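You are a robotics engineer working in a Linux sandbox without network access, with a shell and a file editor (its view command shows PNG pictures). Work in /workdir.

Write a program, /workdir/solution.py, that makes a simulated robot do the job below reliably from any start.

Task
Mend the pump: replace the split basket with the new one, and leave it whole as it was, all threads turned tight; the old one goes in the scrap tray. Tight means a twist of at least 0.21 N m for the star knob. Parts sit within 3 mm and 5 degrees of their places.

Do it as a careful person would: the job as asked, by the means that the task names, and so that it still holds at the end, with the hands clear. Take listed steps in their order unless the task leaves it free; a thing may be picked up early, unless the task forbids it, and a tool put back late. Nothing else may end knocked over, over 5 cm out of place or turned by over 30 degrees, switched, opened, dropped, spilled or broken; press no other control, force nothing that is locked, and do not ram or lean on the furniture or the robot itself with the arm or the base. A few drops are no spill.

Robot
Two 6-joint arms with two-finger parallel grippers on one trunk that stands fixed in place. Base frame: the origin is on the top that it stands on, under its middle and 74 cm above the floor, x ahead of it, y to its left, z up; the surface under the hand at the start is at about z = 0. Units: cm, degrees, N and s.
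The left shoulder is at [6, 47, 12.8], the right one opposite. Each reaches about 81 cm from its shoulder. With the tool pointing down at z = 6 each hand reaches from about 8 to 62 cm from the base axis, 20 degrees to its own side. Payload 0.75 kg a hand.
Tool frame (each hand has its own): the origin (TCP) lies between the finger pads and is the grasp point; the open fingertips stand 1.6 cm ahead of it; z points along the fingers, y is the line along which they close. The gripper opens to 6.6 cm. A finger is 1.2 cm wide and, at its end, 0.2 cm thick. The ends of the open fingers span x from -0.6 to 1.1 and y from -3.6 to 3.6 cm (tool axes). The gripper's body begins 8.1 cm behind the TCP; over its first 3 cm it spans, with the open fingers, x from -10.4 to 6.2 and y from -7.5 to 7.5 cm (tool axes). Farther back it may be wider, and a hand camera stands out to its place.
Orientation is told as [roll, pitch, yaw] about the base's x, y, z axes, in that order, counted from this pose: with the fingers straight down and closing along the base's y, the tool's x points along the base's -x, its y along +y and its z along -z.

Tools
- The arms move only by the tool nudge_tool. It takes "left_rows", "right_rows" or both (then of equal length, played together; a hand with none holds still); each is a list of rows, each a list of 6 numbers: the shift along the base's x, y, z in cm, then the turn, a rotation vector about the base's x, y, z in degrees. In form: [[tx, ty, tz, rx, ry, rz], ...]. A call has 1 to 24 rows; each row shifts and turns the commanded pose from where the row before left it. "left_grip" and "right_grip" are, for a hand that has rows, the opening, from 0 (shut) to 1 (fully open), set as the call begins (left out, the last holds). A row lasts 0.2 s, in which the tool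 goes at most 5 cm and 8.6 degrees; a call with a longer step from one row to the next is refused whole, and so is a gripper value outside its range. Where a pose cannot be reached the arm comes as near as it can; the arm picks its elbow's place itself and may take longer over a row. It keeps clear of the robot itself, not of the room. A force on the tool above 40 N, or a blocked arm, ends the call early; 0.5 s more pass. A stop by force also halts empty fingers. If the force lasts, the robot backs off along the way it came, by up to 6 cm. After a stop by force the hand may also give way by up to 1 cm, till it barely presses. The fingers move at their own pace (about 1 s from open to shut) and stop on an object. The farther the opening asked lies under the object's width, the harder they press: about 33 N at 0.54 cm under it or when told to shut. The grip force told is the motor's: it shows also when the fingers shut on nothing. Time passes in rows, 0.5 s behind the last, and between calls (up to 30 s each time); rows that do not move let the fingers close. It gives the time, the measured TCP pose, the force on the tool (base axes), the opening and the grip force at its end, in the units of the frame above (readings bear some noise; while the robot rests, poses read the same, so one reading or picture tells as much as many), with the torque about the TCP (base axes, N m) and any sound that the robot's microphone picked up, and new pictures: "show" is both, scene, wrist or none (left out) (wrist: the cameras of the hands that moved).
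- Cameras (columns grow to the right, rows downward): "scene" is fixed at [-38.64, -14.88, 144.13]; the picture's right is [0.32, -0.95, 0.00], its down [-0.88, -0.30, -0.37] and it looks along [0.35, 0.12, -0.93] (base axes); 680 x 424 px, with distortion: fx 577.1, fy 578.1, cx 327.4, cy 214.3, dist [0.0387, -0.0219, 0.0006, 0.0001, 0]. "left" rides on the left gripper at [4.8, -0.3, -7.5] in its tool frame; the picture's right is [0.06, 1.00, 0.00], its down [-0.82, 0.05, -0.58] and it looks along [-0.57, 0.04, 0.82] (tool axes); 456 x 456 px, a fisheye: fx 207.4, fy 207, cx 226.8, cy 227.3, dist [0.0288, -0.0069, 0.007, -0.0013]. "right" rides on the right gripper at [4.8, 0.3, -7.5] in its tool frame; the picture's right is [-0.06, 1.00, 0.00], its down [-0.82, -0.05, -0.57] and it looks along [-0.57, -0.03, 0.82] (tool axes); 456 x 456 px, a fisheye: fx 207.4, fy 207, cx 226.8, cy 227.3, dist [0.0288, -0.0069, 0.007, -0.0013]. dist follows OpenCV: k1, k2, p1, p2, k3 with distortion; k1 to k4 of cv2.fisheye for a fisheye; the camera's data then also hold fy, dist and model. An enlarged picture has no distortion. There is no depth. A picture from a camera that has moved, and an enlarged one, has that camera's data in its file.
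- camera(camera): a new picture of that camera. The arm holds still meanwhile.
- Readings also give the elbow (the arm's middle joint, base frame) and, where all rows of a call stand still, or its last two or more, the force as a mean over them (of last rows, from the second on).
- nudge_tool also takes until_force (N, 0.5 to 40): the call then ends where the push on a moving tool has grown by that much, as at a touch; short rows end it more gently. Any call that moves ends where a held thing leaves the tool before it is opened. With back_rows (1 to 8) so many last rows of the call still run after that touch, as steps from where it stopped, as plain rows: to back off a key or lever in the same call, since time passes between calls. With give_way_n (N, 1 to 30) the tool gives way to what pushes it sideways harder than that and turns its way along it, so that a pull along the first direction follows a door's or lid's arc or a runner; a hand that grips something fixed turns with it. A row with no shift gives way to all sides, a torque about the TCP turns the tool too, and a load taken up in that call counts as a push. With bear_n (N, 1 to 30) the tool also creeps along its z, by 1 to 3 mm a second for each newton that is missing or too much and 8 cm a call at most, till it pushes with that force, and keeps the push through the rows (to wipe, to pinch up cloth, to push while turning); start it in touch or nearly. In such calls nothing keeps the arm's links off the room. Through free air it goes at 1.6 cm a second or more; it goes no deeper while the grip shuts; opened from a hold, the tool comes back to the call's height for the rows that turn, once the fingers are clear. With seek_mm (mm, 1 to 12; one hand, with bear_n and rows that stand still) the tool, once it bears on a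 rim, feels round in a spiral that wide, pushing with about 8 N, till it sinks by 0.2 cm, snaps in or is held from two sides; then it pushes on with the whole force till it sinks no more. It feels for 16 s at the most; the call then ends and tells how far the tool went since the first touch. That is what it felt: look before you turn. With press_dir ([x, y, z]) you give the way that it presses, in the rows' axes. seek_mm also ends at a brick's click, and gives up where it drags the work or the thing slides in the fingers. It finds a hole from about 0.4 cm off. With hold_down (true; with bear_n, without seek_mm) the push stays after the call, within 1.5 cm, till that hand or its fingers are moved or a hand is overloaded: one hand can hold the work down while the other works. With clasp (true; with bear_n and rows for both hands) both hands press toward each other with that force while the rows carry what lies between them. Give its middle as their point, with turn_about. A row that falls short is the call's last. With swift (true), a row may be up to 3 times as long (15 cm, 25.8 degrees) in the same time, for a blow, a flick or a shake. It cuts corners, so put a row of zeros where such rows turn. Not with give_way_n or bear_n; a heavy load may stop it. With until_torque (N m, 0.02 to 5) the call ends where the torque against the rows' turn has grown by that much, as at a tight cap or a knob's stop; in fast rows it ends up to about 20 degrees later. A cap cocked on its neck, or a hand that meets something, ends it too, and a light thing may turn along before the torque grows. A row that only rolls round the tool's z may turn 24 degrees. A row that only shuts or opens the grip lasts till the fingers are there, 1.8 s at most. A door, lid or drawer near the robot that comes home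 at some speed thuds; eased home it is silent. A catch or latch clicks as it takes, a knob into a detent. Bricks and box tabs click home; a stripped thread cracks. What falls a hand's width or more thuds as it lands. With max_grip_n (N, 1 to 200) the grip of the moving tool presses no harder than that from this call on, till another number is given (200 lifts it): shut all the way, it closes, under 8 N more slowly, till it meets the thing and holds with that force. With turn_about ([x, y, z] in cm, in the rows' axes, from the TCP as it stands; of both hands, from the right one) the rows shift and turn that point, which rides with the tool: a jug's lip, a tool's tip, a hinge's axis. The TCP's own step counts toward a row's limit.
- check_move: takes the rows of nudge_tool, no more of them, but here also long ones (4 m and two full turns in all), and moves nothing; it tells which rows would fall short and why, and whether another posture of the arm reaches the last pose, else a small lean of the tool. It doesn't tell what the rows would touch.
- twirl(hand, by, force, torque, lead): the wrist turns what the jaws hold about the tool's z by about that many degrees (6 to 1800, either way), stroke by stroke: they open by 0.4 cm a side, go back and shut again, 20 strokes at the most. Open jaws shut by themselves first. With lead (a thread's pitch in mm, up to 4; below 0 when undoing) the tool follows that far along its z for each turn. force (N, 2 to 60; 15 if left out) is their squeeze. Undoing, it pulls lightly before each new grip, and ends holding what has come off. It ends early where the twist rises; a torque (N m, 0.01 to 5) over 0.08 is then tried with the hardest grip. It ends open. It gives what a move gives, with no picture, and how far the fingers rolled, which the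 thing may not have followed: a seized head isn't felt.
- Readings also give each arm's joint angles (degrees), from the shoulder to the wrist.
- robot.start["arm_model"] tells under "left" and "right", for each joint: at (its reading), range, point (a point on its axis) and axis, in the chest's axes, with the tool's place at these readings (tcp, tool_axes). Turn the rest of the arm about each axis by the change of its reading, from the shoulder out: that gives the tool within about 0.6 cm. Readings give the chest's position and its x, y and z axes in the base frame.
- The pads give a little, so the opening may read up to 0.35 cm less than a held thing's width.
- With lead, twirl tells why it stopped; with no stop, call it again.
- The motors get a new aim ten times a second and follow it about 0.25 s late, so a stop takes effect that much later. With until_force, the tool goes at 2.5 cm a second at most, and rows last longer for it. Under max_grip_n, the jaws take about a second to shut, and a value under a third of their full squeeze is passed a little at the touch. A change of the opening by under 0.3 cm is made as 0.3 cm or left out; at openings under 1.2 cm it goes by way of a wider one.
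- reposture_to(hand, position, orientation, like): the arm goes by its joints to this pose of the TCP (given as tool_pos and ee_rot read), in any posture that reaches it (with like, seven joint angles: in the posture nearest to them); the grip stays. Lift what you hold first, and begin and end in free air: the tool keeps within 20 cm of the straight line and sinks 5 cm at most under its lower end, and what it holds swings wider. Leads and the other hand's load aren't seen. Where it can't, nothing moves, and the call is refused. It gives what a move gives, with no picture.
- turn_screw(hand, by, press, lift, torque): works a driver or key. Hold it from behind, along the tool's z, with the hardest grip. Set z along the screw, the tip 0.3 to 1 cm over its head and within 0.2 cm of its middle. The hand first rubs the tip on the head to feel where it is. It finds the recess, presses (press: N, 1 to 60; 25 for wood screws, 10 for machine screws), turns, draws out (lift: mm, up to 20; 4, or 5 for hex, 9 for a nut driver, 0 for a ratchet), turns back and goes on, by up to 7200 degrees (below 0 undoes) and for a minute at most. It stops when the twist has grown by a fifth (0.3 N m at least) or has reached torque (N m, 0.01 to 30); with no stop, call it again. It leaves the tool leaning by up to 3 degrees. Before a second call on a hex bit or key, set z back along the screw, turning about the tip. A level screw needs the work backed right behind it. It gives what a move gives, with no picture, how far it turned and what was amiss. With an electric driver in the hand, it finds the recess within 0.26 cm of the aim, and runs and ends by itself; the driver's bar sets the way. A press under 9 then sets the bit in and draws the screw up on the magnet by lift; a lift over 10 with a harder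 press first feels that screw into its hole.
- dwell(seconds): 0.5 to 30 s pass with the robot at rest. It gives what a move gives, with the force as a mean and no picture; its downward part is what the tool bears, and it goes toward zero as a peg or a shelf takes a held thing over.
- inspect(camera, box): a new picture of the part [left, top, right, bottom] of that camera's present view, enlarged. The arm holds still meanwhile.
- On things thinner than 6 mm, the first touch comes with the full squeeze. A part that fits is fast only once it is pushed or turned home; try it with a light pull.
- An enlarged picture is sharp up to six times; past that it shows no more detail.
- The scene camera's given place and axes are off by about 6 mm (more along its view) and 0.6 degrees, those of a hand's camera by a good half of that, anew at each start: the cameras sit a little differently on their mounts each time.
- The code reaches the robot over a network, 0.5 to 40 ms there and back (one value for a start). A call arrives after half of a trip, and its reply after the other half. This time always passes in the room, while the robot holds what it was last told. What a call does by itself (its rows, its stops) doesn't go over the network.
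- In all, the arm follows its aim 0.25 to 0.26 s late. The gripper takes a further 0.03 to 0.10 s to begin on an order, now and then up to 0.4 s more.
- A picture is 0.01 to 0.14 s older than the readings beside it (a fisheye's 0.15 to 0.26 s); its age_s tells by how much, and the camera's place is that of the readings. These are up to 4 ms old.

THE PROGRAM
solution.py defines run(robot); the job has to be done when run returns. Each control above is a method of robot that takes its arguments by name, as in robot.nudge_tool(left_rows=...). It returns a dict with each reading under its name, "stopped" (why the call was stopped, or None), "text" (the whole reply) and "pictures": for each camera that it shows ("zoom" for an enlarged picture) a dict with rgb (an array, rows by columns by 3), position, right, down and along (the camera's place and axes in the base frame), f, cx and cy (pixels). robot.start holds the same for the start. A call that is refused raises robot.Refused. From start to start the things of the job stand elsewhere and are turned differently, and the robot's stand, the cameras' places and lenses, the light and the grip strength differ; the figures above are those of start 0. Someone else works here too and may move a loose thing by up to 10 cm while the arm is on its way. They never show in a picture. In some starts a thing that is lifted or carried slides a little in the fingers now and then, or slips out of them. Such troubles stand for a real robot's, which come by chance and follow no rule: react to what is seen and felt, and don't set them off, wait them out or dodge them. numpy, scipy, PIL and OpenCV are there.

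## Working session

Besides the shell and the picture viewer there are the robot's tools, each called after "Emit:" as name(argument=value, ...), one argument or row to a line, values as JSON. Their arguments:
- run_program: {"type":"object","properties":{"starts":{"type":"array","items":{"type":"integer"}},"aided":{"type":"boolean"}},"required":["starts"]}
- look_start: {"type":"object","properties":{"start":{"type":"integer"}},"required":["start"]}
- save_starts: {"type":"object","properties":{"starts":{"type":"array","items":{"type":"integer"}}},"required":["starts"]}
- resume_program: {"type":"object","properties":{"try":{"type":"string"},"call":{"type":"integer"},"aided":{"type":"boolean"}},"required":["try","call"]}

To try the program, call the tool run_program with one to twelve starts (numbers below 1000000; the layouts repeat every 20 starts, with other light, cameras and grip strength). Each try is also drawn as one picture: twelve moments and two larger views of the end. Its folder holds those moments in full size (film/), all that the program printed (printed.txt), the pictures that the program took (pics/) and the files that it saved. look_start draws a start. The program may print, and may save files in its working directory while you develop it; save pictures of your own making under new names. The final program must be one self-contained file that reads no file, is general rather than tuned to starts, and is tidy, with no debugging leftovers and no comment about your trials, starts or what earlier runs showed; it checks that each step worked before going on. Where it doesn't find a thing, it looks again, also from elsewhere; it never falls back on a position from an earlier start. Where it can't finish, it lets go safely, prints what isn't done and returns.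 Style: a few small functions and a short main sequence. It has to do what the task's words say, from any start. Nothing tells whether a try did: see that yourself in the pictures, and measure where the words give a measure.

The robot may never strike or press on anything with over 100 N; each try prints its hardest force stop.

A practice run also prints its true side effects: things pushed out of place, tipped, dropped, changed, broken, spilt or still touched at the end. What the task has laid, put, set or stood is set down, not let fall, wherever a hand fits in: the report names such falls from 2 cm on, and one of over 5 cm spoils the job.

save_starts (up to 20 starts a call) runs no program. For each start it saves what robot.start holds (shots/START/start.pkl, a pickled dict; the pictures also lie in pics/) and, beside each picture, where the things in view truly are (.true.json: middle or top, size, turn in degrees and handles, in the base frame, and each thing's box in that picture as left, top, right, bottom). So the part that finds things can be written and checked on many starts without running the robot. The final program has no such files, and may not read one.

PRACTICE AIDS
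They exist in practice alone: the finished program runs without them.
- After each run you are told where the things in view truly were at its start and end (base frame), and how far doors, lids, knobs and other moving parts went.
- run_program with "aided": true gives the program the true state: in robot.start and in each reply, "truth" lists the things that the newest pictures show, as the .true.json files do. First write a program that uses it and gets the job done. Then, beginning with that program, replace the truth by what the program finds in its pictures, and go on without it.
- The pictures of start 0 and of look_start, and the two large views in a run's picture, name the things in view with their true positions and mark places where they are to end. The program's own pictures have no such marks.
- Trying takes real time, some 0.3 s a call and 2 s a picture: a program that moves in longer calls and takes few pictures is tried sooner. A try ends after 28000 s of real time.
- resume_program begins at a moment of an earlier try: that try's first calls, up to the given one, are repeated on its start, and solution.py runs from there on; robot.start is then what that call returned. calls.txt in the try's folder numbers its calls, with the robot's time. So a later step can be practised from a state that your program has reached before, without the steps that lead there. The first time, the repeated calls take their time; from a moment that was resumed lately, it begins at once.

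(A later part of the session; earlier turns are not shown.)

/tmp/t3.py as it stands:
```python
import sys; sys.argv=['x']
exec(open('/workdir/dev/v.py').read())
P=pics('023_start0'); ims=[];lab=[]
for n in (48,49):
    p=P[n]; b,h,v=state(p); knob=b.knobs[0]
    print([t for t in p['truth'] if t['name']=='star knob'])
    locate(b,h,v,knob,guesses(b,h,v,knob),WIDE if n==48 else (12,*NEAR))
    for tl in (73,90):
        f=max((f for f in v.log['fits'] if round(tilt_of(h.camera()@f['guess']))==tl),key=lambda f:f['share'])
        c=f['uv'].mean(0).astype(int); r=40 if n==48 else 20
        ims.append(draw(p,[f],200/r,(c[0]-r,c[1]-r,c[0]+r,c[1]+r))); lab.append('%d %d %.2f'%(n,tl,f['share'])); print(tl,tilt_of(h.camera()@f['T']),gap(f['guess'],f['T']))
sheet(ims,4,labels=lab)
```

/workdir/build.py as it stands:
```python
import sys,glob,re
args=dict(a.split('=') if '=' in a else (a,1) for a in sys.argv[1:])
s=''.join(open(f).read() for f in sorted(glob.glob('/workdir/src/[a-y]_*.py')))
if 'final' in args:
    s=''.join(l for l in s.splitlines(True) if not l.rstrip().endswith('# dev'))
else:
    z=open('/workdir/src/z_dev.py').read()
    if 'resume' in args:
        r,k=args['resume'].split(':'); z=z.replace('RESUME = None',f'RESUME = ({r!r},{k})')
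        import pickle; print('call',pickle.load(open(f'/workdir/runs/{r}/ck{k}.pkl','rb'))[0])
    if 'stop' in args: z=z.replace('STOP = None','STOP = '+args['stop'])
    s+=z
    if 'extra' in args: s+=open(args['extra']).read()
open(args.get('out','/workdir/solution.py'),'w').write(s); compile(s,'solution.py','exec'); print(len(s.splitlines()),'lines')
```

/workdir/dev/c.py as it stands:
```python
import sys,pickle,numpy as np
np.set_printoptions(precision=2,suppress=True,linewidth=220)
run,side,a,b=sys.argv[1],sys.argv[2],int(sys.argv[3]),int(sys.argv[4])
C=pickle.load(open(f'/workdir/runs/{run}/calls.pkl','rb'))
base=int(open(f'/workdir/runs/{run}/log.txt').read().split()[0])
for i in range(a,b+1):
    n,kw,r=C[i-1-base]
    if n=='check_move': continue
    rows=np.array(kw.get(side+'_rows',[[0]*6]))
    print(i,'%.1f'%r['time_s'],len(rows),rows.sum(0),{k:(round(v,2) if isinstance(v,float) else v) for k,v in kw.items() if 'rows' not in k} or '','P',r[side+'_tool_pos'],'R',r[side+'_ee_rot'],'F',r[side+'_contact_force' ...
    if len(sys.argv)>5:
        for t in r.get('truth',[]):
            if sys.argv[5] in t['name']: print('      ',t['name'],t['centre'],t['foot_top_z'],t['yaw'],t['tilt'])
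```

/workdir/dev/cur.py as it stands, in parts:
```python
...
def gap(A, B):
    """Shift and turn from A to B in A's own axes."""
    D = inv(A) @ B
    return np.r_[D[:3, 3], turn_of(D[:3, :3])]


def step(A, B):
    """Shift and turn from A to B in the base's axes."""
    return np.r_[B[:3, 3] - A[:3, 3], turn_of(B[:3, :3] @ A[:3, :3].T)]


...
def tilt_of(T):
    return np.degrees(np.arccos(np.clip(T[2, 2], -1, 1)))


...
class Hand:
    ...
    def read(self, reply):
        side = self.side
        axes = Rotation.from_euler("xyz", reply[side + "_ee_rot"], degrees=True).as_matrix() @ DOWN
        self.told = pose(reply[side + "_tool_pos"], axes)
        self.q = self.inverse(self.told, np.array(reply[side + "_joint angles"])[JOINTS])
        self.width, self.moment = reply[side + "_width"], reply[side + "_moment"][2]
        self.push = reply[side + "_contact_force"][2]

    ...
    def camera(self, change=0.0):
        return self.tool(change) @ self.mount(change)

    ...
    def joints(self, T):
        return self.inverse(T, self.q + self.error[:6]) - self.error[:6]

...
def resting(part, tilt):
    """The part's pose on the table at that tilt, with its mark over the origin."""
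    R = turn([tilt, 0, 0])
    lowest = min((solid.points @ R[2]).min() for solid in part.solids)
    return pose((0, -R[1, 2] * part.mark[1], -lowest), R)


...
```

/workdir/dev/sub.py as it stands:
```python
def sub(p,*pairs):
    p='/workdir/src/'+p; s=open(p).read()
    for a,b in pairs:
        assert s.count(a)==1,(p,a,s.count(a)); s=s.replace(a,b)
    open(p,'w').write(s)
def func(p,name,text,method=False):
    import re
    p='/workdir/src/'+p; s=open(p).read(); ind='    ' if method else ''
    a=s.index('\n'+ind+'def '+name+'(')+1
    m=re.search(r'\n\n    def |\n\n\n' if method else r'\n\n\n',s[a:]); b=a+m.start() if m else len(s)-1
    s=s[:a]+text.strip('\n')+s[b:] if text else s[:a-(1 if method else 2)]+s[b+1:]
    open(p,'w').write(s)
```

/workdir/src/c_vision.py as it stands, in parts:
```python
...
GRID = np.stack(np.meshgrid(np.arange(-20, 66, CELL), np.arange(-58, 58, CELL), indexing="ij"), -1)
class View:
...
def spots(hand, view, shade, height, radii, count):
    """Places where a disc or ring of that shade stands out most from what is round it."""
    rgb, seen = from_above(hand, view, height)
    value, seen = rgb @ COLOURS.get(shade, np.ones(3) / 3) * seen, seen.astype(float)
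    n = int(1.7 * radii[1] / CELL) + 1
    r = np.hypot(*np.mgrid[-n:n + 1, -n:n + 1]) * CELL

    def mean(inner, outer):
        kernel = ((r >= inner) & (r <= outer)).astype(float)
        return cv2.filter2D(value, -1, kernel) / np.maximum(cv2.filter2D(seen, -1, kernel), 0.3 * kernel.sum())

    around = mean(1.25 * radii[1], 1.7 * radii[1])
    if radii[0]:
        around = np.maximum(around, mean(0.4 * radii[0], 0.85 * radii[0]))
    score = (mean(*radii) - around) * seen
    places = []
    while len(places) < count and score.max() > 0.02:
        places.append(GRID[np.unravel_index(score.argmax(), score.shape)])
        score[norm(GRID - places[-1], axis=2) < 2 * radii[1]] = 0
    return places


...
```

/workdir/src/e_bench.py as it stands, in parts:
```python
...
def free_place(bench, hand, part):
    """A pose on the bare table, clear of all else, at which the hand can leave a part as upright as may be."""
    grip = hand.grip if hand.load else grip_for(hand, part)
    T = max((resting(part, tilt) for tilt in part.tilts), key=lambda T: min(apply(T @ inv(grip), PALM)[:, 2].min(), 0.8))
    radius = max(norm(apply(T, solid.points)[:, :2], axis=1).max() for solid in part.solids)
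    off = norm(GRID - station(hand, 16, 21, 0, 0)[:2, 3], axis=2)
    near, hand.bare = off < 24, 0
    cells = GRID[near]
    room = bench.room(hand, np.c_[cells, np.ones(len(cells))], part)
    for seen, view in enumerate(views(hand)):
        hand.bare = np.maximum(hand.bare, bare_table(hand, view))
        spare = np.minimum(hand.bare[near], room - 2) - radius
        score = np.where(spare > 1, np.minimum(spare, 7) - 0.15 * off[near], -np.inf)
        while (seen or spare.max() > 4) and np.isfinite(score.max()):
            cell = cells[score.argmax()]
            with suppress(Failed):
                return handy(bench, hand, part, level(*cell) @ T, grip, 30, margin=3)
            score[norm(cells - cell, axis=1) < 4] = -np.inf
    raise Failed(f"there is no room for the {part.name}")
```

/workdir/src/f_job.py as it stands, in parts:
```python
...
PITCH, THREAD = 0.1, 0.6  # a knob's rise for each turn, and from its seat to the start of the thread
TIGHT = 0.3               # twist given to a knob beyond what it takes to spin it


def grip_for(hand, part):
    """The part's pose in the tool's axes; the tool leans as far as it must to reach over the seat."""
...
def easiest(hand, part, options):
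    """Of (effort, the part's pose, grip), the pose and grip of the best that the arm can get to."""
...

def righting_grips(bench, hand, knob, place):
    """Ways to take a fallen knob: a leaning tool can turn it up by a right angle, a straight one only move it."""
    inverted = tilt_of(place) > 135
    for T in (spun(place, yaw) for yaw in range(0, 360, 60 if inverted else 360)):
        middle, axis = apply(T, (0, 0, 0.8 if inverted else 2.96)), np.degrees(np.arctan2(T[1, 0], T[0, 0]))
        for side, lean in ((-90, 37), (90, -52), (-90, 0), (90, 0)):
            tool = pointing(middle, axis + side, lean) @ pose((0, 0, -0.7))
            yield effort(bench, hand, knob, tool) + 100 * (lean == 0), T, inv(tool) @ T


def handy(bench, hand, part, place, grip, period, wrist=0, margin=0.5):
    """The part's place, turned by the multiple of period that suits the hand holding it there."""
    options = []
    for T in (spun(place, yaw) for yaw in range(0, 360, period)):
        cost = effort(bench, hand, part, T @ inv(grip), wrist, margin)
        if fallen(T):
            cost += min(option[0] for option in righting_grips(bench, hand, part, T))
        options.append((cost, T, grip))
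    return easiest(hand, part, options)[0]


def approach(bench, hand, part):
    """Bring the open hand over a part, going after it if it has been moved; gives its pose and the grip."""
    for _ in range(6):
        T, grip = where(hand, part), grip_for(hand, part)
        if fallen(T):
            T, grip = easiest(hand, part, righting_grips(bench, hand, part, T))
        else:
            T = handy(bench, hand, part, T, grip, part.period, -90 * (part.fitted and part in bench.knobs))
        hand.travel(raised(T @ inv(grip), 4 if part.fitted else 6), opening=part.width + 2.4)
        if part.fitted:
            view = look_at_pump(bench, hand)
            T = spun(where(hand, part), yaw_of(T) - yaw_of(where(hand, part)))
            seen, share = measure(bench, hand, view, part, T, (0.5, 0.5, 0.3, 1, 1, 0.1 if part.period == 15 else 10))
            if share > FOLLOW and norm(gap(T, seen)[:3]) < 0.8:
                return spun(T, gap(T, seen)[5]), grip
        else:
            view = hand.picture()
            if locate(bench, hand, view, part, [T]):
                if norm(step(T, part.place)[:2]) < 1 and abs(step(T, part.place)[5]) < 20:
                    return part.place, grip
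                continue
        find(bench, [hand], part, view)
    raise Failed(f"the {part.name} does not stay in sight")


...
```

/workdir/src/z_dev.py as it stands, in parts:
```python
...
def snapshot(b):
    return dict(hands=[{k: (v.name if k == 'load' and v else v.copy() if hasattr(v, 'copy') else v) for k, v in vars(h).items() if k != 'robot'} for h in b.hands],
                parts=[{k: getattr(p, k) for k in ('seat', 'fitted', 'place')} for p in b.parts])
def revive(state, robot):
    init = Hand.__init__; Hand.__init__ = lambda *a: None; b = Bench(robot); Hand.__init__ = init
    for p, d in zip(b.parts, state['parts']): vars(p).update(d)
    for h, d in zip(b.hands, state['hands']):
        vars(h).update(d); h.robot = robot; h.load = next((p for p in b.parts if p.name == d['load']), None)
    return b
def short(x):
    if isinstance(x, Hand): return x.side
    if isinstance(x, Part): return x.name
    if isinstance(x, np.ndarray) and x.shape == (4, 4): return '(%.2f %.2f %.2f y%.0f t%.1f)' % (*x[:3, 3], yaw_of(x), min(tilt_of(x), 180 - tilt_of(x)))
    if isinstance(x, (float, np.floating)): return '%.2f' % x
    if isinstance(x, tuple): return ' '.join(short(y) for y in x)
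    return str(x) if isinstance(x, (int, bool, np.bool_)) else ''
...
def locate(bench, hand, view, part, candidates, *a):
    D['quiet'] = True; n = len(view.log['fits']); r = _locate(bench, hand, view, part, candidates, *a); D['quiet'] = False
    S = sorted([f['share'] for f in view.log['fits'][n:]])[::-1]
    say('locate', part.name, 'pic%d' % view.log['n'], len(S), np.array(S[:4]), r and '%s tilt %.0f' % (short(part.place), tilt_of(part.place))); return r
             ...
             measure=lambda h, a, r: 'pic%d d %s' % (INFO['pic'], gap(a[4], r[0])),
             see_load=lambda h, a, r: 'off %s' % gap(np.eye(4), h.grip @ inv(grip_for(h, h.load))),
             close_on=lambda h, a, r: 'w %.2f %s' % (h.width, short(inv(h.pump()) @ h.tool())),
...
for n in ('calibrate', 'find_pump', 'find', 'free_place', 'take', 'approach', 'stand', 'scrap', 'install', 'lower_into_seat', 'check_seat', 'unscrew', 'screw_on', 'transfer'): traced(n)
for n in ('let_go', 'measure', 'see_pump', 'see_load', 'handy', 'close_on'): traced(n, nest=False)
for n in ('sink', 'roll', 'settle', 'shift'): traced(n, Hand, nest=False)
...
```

View /workdir/pics/m.png

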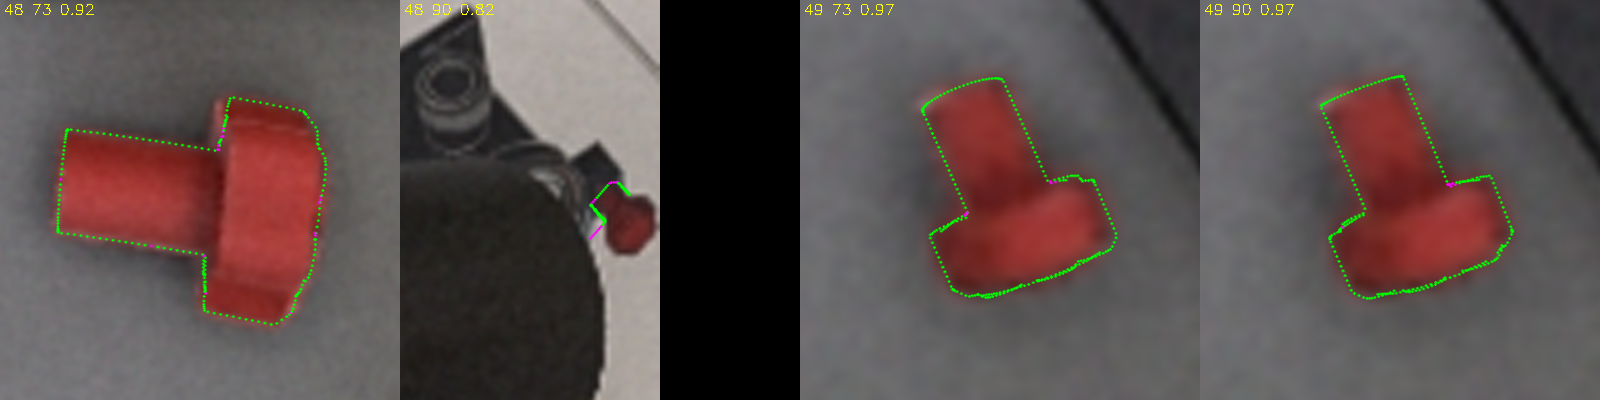

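```bash
cd /workdir && cat > /tmp/e3.py <<'EOF'
exec(open('/workdir/dev/sub.py').read())
sub('c_vision.py',('''    score = (mean(*radii) - around) * seen
''','''    eye = hand.camera()[:3, 3]
    score = (mean(*radii) - around) * seen * (norm(GRID - eye[:2], axis=2) < 1.6 * eye[2])
'''))
EOF
python3 /tmp/e3.py; python3 /tmp/t3.py
```

```text
[{'name': 'star knob', 'centre': [14.2, 35.4, 1.5], 'size': [2.9, 3.4, 3.6], 'yaw': 121.0, 'tilt': 90, 'foot_top_z': [-0.7, 3.7]}, {'name': 'star knob', 'centre': [27.0, -24.2, 1.8], 'size': [2.9, 3.4, 3.6], 'yaw': -30.0, 'tilt': 0, 'foot_top_z': [0.0, 3.6]}]
73 73.03737459726352 [-0.03 -0.13  0.19  0.04  0.74  0.18]
90 90.02494095400891 [ 0.   -0.05  0.24  0.02  0.34 -0.  ]
[{'name': 'star knob', 'centre': [14.2, 35.4, 1.5], 'size': [2.9, 3.4, 3.6], 'yaw': 121.0, 'tilt': 90, 'foot_top_z': [-0.7, 3.7]}, {'name': 'star knob', 'centre': [27.0, -24.2, 1.8], 'size': [2.9, 3.4, 3.6], 'yaw': -30.0, 'tilt': 0, 'foot_top_z': [0.0, 3.6]}]
73 72.8576673538236 [  1.1   -0.21   0.86  -0.17 -31.36  -9.51]
90 90.18657750461313 [-0.16 -0.02  0.57  0.19  0.92 -0.01]
```

View /workdir/pics/m.png

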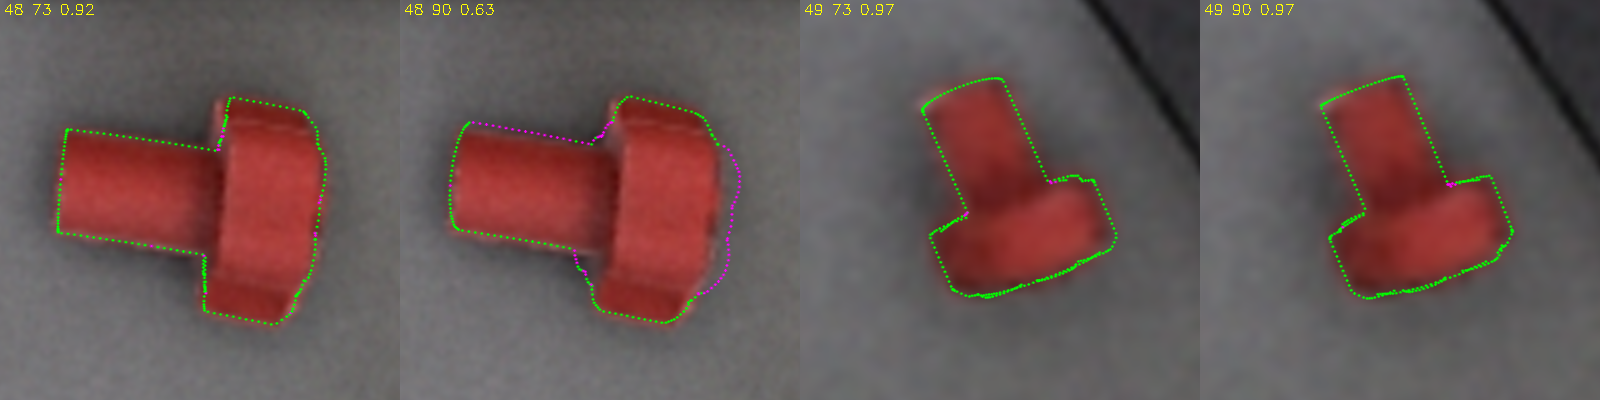

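```bash
cd /workdir && python3 dev/c.py 023_start0 left 448 460 knob | grep -v "27.0, -24" | cut -c1-200; grep -n "pic48\|pic49" runs/023_start0/log.txt | head
```

```text
448 518.3 9 [-11.85 -10.88  -7.34  -0.31  -0.55 -59.84] {'left_grip': 0.76} P [12.32, 27.15, 24.51] R [-0.3, -0.9, -61.5] F [1.0, 0.0, 3.3] M [0.1, 0.0, 0.12] w 5.04 
       star knob [12.6, 27.1, 1.8] [0.0, 3.6] -150.0 0
449 520.0 6 [  0.04  -0.2  -15.23   1.41   0.38   0.07] {'left_grip': 0.76} P [12.27, 26.94, 9.33] R [-0.1, 0.4, -62.0] F [1.3, -0.4, 3.2] M [0.06, 0.04, -0.09] w 5.04 
       star knob [14.1, 29.7, 2.2] [0.1, 4.4] 154.0 89
450 520.8 1 [0. 0. 0. 0. 0. 0.] {'show': 'wrist'} P [12.3, 26.96, 9.27] R [-0.1, 0.5, -62.0] F [1.7, 0.0, 3.6] M [0.1, 0.04, -0.09] w 5.04 
       star knob [14.2, 35.4, 1.5] [-0.7, 3.7] 121.0 90
451 522.8 7 [-0.01  0.02 16.1  -1.68 -0.53 -0.03] {'left_grip': 1.0} P [12.27, 26.94, 24.87] R [-0.2, 0.0, -62.0] F [-0.2, 0.3, -4.3] M [-0.12, 0.0, -0.02] w 6.6 
       star knob [14.2, 35.4, 1.5] [-0.7, 3.7] 121.0 90
452 525.5 11 [ 8.11 -3.24  7.64  0.85 -0.8  60.54] {'left_grip': 1.0} P [20.18, 23.38, 32.62] R [1.2, -1.0, -2.4] F [-3.4, 5.1, -6.2] M [-0.11, 0.02, -0.09] w 6.6 
       star knob [14.2, 35.4, 1.5] [-0.7, 3.7] 121.0 90
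453 526.2 1 [-0.48  0.86  0.4  -2.06  0.93 -0.16] {'left_grip': 1.0} P [20.06, 24.08, 33.07] R [-0.8, -0.1, -1.8] F [1.4, -6.2, 5.5] M [0.11, 0.04, 0.1] w 6.6 
       star knob [14.2, 35.4, 1.5] [-0.7, 3.7] 121.0 90
454 526.9 1 [0. 0. 0. 0. 0. 0.] {'show': 'wrist'} P [20.07, 24.1, 33.03] R [-1.1, -0.1, -1.7] F [2.6, -5.5, 5.8] M [0.12, -0.02, 0.11] w 6.6 
       star knob [14.2, 35.4, 1.5] [-0.7, 3.7] 121.0 90
455 528.5 1 [0. 0. 0. 0. 0. 0.] {'left_grip': 0.76} P [20.1, 24.13, 33.02] R [-1.0, -0.2, -1.7] F [1.9, -2.4, 1.9] M [-0.05, -0.1, -0.01] w 5.01 
       star knob [14.2, 35.4, 1.5] [-0.7, 3.7] 121.0 90
456 529.2 1 [ 0.  0.  0.  0.  0. -0.]  P [20.06, 24.13, 33.02] R [-1.0, -0.1, -1.7] F [1.8, -3.1, 3.3] M [-0.06, -0.04, -0.02] w 5.01 
       star knob [14.2, 35.4, 1.5] [-0.7, 3.7] 121.0 90
457 530.0 1 [0. 0. 0. 0. 0. 0.] {'left_grip': 0.76} P [20.06, 24.13, 33.02] R [-1.0, -0.1, -1.7] F [2.4, -2.8, 2.6] M [-0.08, -0.06, -0.01] w 5.01 
       star knob [14.2, 35.4, 1.5] [-0.7, 3.7] 121.0 90
458 530.7 1 [-0.  0.  0.  0.  0. -0.]  P [20.06, 24.14, 33.02] R [-1.0, -0.1, -1.7] F [2.6, -3.4, 2.4] M [-0.05, -0.11, -0.01] w 5.01 
       star knob [14.2, 35.4, 1.5] [-0.7, 3.7] 121.0 90
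459 531.5 1 [0. 0. 0. 0. 0. 0.] {'left_grip': 0.76} P [20.06, 24.14, 33.02] R [-1.0, -0.1, -1.7] F [1.2, -2.2, 1.4] M [-0.04, -0.09, -0.01] w 5.01 
       star knob [14.2, 35.4, 1.5] [-0.7, 3.7] 121.0 90
460 532.2 1 [-0. -0.  0.  0.  0. -0.]  P [20.05, 24.14, 33.02] R [-1.0, -0.1, -1.7] F [2.1, -2.6, 1.9] M [-0.04, -0.07, 0.0] w 5.01 
       star knob [14.2, 35.4, 1.5] [-0.7, 3.7] 121.0 90
394: 450 520.8       measure left left star knob -> (12.30 26.92 -0.13 y-59 t0.0) 0.00 pic48 d [ 0.03 -0.1  -0.    0.02  0.01  0.23]
396: 454 526.9         measure left left star knob -> (27.02 -24.39 0.04 y-92 t0.1) 0.99 pic49 d [ 0.39  0.21  0.04  0.05 -0.05 -2.1 ]
397: 454 526.9         measure left left star knob -> (27.01 -24.44 -0.01 y-59 t0.1) 1.00 pic49 d [ 0.48 -0.04 -0.01  0.01 -0.05  0.64]
398: 454 526.9         measure left left star knob -> (14.60 35.09 0.03 y-87 t0.1) 0.64 pic49 d [-0.29  0.2   0.03 -0.02 -0.05  2.38]
```

```bash
cd /workdir && cat > /tmp/e4.py <<'EOF'
exec(open('/workdir/dev/sub.py').read())
sub('f_job.py',('''            if locate(bench, hand, view, part, [T]):
                if norm(step(T, part.place)[:2]) < 1 and abs(step(T, part.place)[5]) < 20:
''','''            rocked = [T @ inv(resting(part, tilt_of(T))) @ resting(part, tilt) for tilt in part.tilts if tilt % 180]
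            if locate(bench, hand, view, part, rocked if 45 < tilt_of(T) < 135 else [T]):
                if norm(step(T, part.place)[:2]) < 1 and norm(step(T, part.place)[3:]) < 15:
'''))
sub('z_dev.py',("v.copy() if hasattr(v, 'copy') else v","v.copy() if hasattr(v, 'copy') and k != 'bare' else v"),
("        vars(h).update(d); h.robot","        h.bare = np.ones(GRID.shape[:2]); vars(h).update(d); h.robot"),
("'handy', 'close_on')","'easiest', 'close_on')"),
("see_load=lambda h, a, r: 'off %s' % gap(np.eye(4), h.grip @ inv(grip_for(h, h.load))),","see_load=lambda h, a, r: 'off %s' % gap(np.eye(4), h.grip @ inv(grip_for(h, h.load))), easiest=lambda h, a, r: 'tool %s q %s' % (short(r[0] @ inv(r[1])), h.joints(r[0] @ inv(r[1])).round()),"))
EOF
python3 /tmp/e4.py; python3 build.py resume=025_start15:8
```

```text
call 537
1174 lines
```

Emit:
resume_program(
  try="025_start15",
  call=537,
  aided=true,
)

```text
start 15: the program ran to its end; ended at 958 s after 214 calls; force stops 0; side effects: none; picture: runs/026_start15/film.png
truly, at the start (base frame, cm): new basket middle [9.0, 20.2, 4.0], turned 83.0 degrees; strainer lid middle [16.0, 4.0, 14.4], turned -90.0 degrees; star knob middle [16.0, 10.8, 15.1], turned -90.0 degrees; star knob middle [16.0, -2.8, 15.1], turned -90.0 degrees; poolpump scrap top [9.4, -20.4, 0.4], turned -86.0 degrees; pool pump middle [26.4, 4.0, 7.3], turned -90.0 degrees; pool pump leaflet middle [41.8, 38.9, 13.3], turned -73.0 degrees; scrap tray middle [9.4, -20.4, 1.4], turned -86.0 degrees
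truly, at the end (base frame, cm): strainer lid middle [16.0, 4.0, 14.4], turned -91.0 degrees; star knob middle [16.0, 10.8, 15.1], turned 73.0 degrees; star knob middle [16.0, -2.8, 15.1], turned -60.0 degrees; split basket middle [9.2, -20.5, 4.4], turned -74.0 degrees; poolpump scrap top [9.4, -20.4, 0.4], turned -86.0 degrees; pool pump leaflet middle [41.8, 38.9, 13.3], turned -73.0 degrees; scrap tray middle [9.4, -20.4, 1.4], turned -86.0 degrees; pool pump middle [26.4, 4.0, 7.3], turned -90.0 degrees
Trouble: the fingers did not close on the right star knob.
The pump is mended.
t 958 cpu 15 calls 214 pics 22
```

```bash
cd /workdir && grep -v "roll ->\|shift ->\|close_on -> .* w 2.[6-9]" runs/026_start15/log.txt | cut -c1-190 | head -75
```

```text
 537   0.0 === STEP 8 fit the right star knob
 537   0.0 transfer right right star knob
 540 655.4   take right right star knob
 540 655.4     approach right right star knob
 541 655.4       easiest -> (27.75 -20.70 -0.12 y60 t0.0) (-0.00 0.00 3.80 y0 t0.0) tool (27.75 -20.70 3.68 y60 t0.0) q [ 50.   8. 119.   3.  52.  -9.]
 544 660.6       locate right star knob pic0 1 [0.91] (27.72 -20.65 -0.12 y60 t0.0) tilt 0
 544 660.6        TRUE new basket [16.0, 3.9, 10.7] foot 6.7 yaw 130.0 tilt 0; strainer lid [16.0, 4.0, 14.4] foot 11.8 yaw -91.0 tilt 0; star knob [16.0, 10.8, 15.1] foot 13.3 yaw 73.0 tilt
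 545 661.6     settle ->  e [ 0.1   0.03  0.06  0.04 -0.07 -0.09]
 547 663.2     settle ->  e [-0.05  0.01 -0.23 -0.27  0.12 -0.23]
 548 664.5     FAILED close_on the fingers did not close on the right star knob
 548 664.5     FAILED take the fingers did not close on the right star knob
 550 667.9   take right right star knob
 550 667.9     approach right right star knob
 551 667.9       easiest -> (27.72 -20.65 -0.12 y60 t0.0) (-0.00 0.00 3.80 y0 t0.0) tool (27.72 -20.65 3.68 y60 t0.0) q [ 50.   8. 119.   3.  52. -10.]
 553 670.4       locate right star knob pic1 1 [0.] False
 553 670.4       find right star knob
 553 670.4         locate right star knob pic1 84 [0.93 0.91 0.69 0.56] (19.81 -20.33 3.51 y-161 t0.0) tilt 180
 553 670.4          TRUE star knob [19.8, -20.2, 1.8] foot 0.0 yaw 170.0 tilt 180
 554 670.4       easiest -> (19.81 -20.33 3.51 y-101 t0.0) (0.48 0.00 0.06 y90 t37.0) tool (20.23 -20.41 3.27 y-11 t37.0) q [ 43.  16. 118.  33.  71.  37.]
 558 686.6       locate right star knob pic2 1 [0.95] (19.86 -20.32 3.51 y-100 t0.0) tilt 180
 559 687.7     settle ->  e [-0.02  0.1   0.26  0.1   0.23 -0.2 ]
 561 689.1     settle ->  e [ 0.05  0.08 -0.08 -0.06 -0.   -0.2 ]
 562 690.6     close_on ->  w 1.38 (4.43 -24.11 3.18 y-10 t36.8)
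 562 690.6        TRUE star knob [19.9, -20.0, 1.8] foot 0.0 yaw 170.0 tilt 180
 565 694.3     measure right right star knob -> (20.05 -19.66 24.21 y-99 t36.1) 1.00 pic3 d [-0.02 -0.12  0.05  1.3  -0.24  0.35]
 565 694.3     see_load -> True off [  -1.67   -0.03    3.26 -107.2   106.4   -34.28]
 565 694.3        TRUE star knob [21.0, -19.6, 22.9] foot 20.5 yaw 172.0 tilt 143
 565 694.3   free_place right right star knob
 570 698.0     easiest -> (26.00 -11.90 1.52 y-120 t90.0) (0.54 -0.02 0.17 y90 t35.7) tool (25.84 -11.83 2.07 y150 t54.3) q [  39.   33.  100.   53.   77. -137.]
 570 698.0   stand right (26.00 -11.90 1.52 y-120 t90.0)
 574 707.8     measure right right star knob -> (25.60 -11.90 6.67 y48 t89.4) 0.89 pic5 d [-0.03 -0.03  0.15  0.2  -0.27  0.29]
 574 707.8     see_load -> True off [  -1.72   -0.08    3.41 -107.61  106.11  -33.92]
 574 707.8        TRUE star knob [24.3, -11.0, 6.7] foot 5.2 yaw 150.0 tilt 89
 575 708.8     settle ->  e [-0.21  0.1   0.19  0.16  0.18 -0.18]
 581 713.1     sink -> 0.54 e [-0.01  0.04  0.55  0.28  0.57 -0.28] F [0.9, -0.9, 0.7]
 581 713.1        TRUE star knob [24.7, -11.0, 1.5] foot -0.1 yaw 151.0 tilt 88
 582 714.4     let_go ->  
 582 714.4        TRUE star knob [24.6, -10.9, 1.5] foot 0.0 yaw 151.0 tilt 90
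 584 716.0     locate right star knob pic6 1 [0.91] (26.22 -11.99 1.43 y-120 t90.0) tilt 90
 584 716.0   take right right star knob
 584 716.0     approach right right star knob
 585 716.0       easiest -> (26.22 -11.99 1.43 y-120 t90.0) (-2.96 0.00 0.70 y90 t90.0) tool (23.65 -10.53 2.13 y-30 t0.0) q [ 64.  19. 105.   3.  54.  94.]
 590 727.9       locate right star knob pic7 2 [0.85 0.55] (26.37 -12.07 1.25 y-120 t90.0) tilt 90
 591 729.0     settle ->  e [ 0.06  0.11  0.01  0.04 -0.08  0.2 ]
 592 729.7     settle ->  e [-0.03  0.02 -0.05  0.09 -0.    0.05]
 593 730.8     close_on ->  w 3.10 (7.70 -14.39 1.81 y-30 t0.1)
 593 730.8        TRUE star knob [24.6, -11.0, 1.5] foot 0.0 yaw -112.0 tilt 90
 596 734.5     measure right right star knob -> (26.21 -11.50 24.09 y174 t89.9) 0.96 pic8 d [-0.    0.25 -0.    0.27  0.22  0.02]
 596 734.5     see_load -> True off [  0.84  -0.01   0.47 -69.56 -69.33  68.98]
 596 734.5        TRUE star knob [24.6, -10.3, 24.1] foot 22.6 yaw 137.0 tilt 90
 596 734.5   free_place right right star knob
 599 738.0     FAILED easiest the right hand cannot get at the right star knob's place
 600 738.0     easiest -> (25.60 -18.83 0.78 y-0 t73.0) (-2.96 0.00 0.45 y-85 t89.7) tool (25.59 -21.52 2.09 y90 t17.3) q [ 58.  15. 114.  -7.  64. -27.]
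 600 738.0   stand right (25.60 -18.83 0.78 y-0 t73.0)
 603 744.7     measure right right star knob -> (25.64 -19.06 5.86 y-0 t73.3) 0.91 pic10 d [ 0.01 -0.   -0.01  0.13 -0.09  0.08]
 603 744.7     see_load -> True off [  0.82  -0.01   0.48 -69.56 -69.53  68.93]
 603 744.7        TRUE star knob [25.7, -20.6, 6.5] foot 4.5 yaw -90.0 tilt 73
 604 745.7     settle ->  e [-0.15 -0.01  0.28 -0.04  0.02  0.04]
 609 749.2     sink -> 0.53 e [-0.03  0.05  0.55 -0.1  -0.04 -0.43] F [0.4, -1.6, -0.2]
 609 749.2        TRUE star knob [25.6, -20.4, 1.3] foot -0.7 yaw -90.0 tilt 73
 610 750.3     let_go ->  
 610 750.3        TRUE star knob [25.6, -20.3, 1.3] foot -0.7 yaw -90.0 tilt 72
 612 751.9     locate right star knob pic11 1 [0.74] (25.53 -18.79 0.59 y0 t73.0) tilt 73
 612 751.9   take right right star knob
 612 751.9     approach right right star knob
 613 751.9       easiest -> (25.53 -18.79 0.59 y0 t73.0) (1.74 0.00 3.09 y-90 t36.0) tool (25.55 -22.05 2.01 y-90 t37.0) q [ 33.   1. 145.  73.  31.  62.]
 618 764.8       locate right star knob pic12 2 [0.8  0.47] (25.66 -18.75 0.65 y-1 t73.0) tilt 73
 619 766.0     settle ->  e [-0.11  0.07 -0.36  0.29  0.33  0.68]
 620 766.7     settle ->  e [-0.08 -0.   -0.   -0.4   0.05 -0.09]
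 621 767.8     close_on ->  w 3.23 (9.53 -25.80 1.89 y-91 t36.6)
 621 767.8        TRUE star knob [25.4, -20.3, 1.3] foot -0.7 yaw -90.0 tilt 72
 624 772.2     measure right right star knob -> (25.69 -19.72 21.85 y-1 t36.2) 0.78 pic13 d [-0.04  0.26  0.02 -0.22  0.45  0.11]
 624 772.2     see_load -> True off [ -0.28  -0.01  -0.16 -27.72  28.35 -87.05]
 624 772.2        TRUE star knob [25.7, -20.5, 23.3] foot 21.0 yaw -90.0 tilt 36
 624 772.2   free_place right right star knob
```

View /workdir/runs/026_start15/film.png

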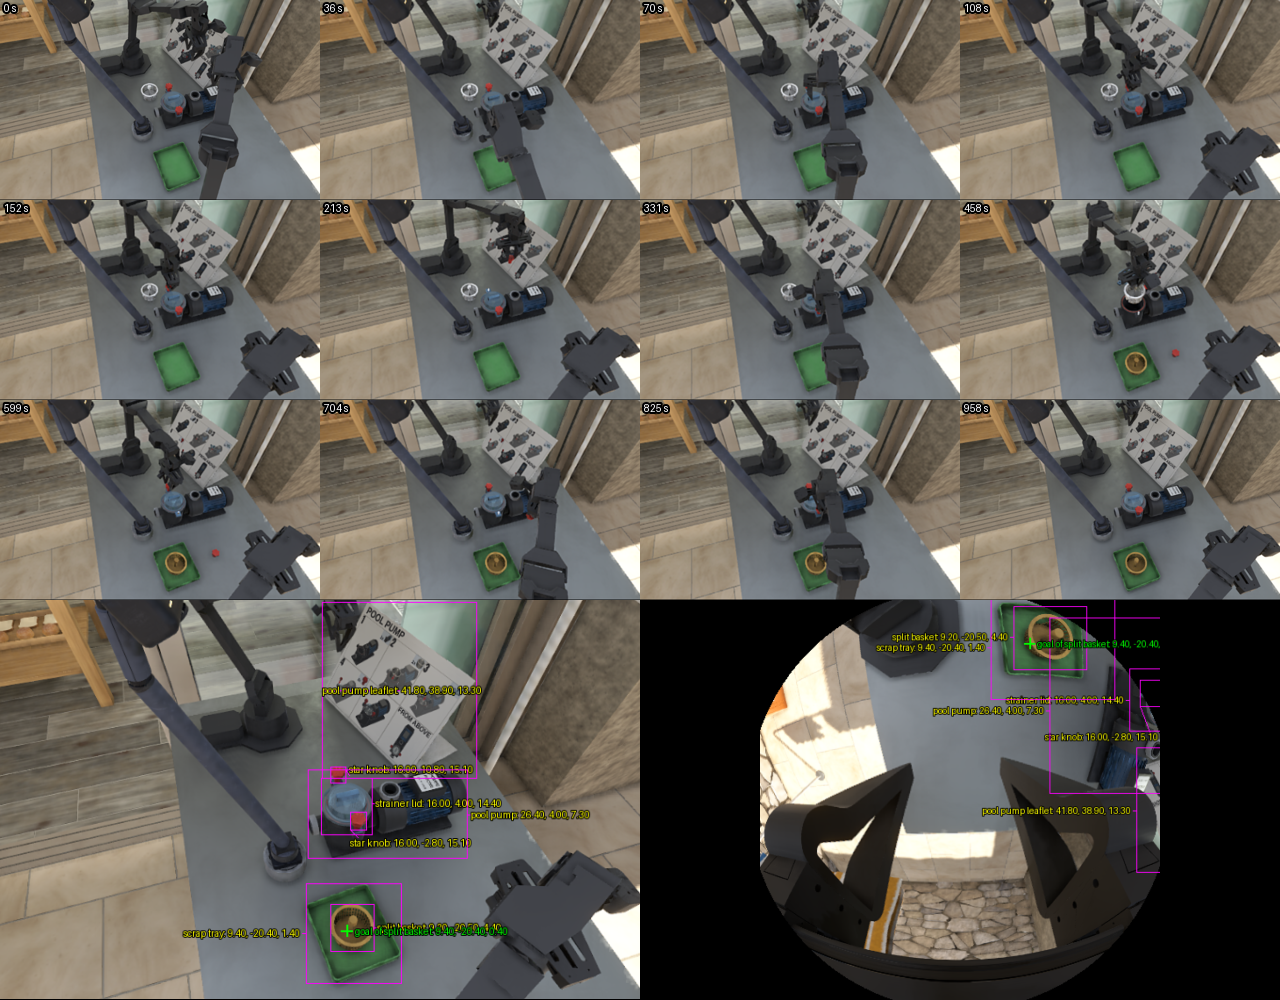

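```bash
cd /workdir && grep -v "roll ->\|shift ->\|close_on -> .* w 2.[6-9]" runs/026_start15/log.txt | cut -c1-190 | sed -n 76,112p; grep "roll ->" runs/026_start15/log.txt | tail -12
```

```text
 628 777.1     easiest -> (25.60 -12.40 0.00 y180 t0.0) (1.94 -0.04 2.92 y-90 t35.8) tool (25.58 -12.53 3.51 y90 t35.8) q [ 49.   7. 130.  62.  25. -91.]
 628 777.1   stand right (25.60 -12.40 0.00 y180 t0.0)
 631 784.0     measure right right star knob -> (25.87 -12.52 5.33 y180 t1.5) 0.79 pic15 d [-0.01  0.1   0.08 -0.72  0.17  0.08]
 631 784.0     see_load -> True off [ -0.21  -0.01  -0.31 -27.06  27.91 -87.3 ]
 631 784.0        TRUE star knob [25.7, -12.4, 7.0] foot 5.2 yaw 91.0 tilt 1
 633 785.7     settle ->  e [-0.13 -0.02 -0.23 -0.15  0.02  0.27]
 638 789.2     sink -> 0.78 e [ 0.14  0.17  0.8   0.3  -0.26  0.21] F [-1.8, -2.0, -1.6]
 638 789.2        TRUE star knob [25.6, -12.1, 1.8] foot 0.0 yaw 91.0 tilt 1
 639 790.3     let_go ->  
 639 790.3        TRUE star knob [25.6, -12.2, 1.8] foot 0.0 yaw 91.0 tilt 0
 641 792.0     locate right star knob pic16 1 [0.78] (25.70 -12.13 -0.05 y-180 t0.0) tilt 0
 641 792.0   take right right star knob
 641 792.0     approach right right star knob
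 642 792.0       easiest -> (25.70 -12.13 -0.05 y-60 t0.0) (-0.00 0.00 3.80 y0 t0.0) tool (25.70 -12.13 3.75 y-60 t0.0) q [ 61.  17. 105.   3.  56. 120.]
 646 802.1       locate right star knob pic17 1 [0.82] (25.73 -12.41 -0.10 y-60 t0.0) tilt 0
 647 803.1     settle ->  e [ 0.04  0.06  0.25  0.16  0.23 -0.25]
 649 804.5     settle ->  e [-0.05 -0.04 -0.21 -0.26 -0.07  0.11]
 650 805.6        TRUE star knob [25.5, -12.3, 1.8] foot 0.0 yaw 91.0 tilt 1
 653 809.3     measure right right star knob -> (26.05 -11.85 21.44 y-60 t1.8) 0.98 pic18 d [-0.18 -0.    0.23  0.2   1.38 -0.22]
 653 809.3     see_load -> True off [ 0.08 -0.01 -0.23 -0.2   1.38  0.22]
 653 809.3        TRUE star knob [26.0, -11.6, 23.3] foot 21.4 yaw 91.0 tilt 2
 653 809.3   install right
 653 809.3     lower_into_seat right
 654 809.3       easiest -> (16.14 -2.91 13.30 y179 t0.0) (0.18 -0.00 3.57 y0 t1.4) tool (16.05 -2.92 16.87 y180 t1.4) q [  77.   19.   76.    4.   84. -103.]
 658 819.3       see_pump -> True q0.87 pic19 tool (-0.11 -6.92 21.48 y-180 t1.1)
 658 819.3       measure right right star knob -> (16.14 -3.05 17.84 y179 t1.3) 0.79 pic19 d [-0.    0.03 -0.07  0.03  0.96 -0.13]
 658 819.3       see_load -> True off [ 0.02  0.01 -0.16 -0.23  2.33  0.35]
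 658 819.3          TRUE star knob [16.1, -2.9, 19.8] foot 17.9 yaw -30.0 tilt 1
 660 821.1       settle ->  e [-0.01 -0.03  0.02  0.18 -0.05 -0.37]
 661 821.8       see_pump -> True q0.80 pic20 tool (-0.05 -6.80 18.59 y180 t2.3)
 661 821.8       measure right right star knob -> (16.17 -2.92 14.92 y179 t0.8) 0.81 pic20 d [-0.03 -0.   -0.02  0.02  0.71 -0.35]
 661 821.8       see_load -> True off [ 0.01  0.01 -0.13 -0.24  3.05  0.7 ]
 661 821.8          TRUE star knob [16.1, -2.8, 16.9] foot 15.0 yaw -30.0 tilt 2
 662 822.9       settle ->  e [-0.1   0.01  0.14  0.07  0.09  0.21]
 666 825.7       sink -> -0.14 e [-0.12 -0.01 -0.14 -0.01 -0.01  0.03] F [0.9, 2.3, 7.9]
 666 825.7          TRUE star knob [16.0, -2.8, 15.7] foot 13.9 yaw -29.0 tilt 0
 667 826.8     let_go ->  
 711 891.3       roll ->  by -180 q6 62 M 0.12
 713 894.3       roll ->  by 180 q6 -116 M -0.12
 717 898.9       roll ->  by -180 q6 61 M 0.10
 719 902.0       roll ->  by 180 q6 -117 M -0.09
 723 911.6       roll ->  by -180 q6 60 M 0.15
 725 914.6       roll ->  by 180 q6 -118 M -0.10
 730 924.6       roll ->  by -180 q6 60 M 0.13
 732 927.8       roll ->  by 180 q6 -118 M -0.10
 737 937.7       roll ->  by -180 q6 59 M 0.13
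 739 940.9       roll ->  by 180 q6 -119 M -0.10
 743 945.9       roll ->  by -180 q6 -74 M -0.45
 744 946.6       roll ->  by -4 q6 -72 M 0.50
```

```bash
cd /workdir && cat > /tmp/e5.py <<'EOF'
exec(open('/workdir/dev/sub.py').read())
sub('e_bench.py',('while (seen or spare.max() > 4) and np.isfinite(score.max()):','while seen and np.isfinite(score.max()):'))
sub('f_job.py',('def righting_grips(bench, hand, knob, place):','def righting_grips(bench, hand, knob, place, ways):'),
('in ((-90, 37), (90, -52), (-90, 0), (90, 0)):','in ways:'),
('righting_grips(bench, hand, part, T))\n        options','righting_grips(bench, hand, part, T, LEANING))\n        options'),
('easiest(hand, part, righting_grips(bench, hand, part, T))','easiest(hand, part, righting_grips(bench, hand, part, T, LEANING + STRAIGHT))'),
('''beyond what it takes to spin it
''','''beyond what it takes to spin it
LEANING, STRAIGHT = [(-90, 37), (90, -52)], [(-90, 0), (90, 0)]  # the tool's yaw and lean at a fallen knob
'''))
EOF
python3 /tmp/e5.py; python3 build.py
```

```text
1175 lines
```

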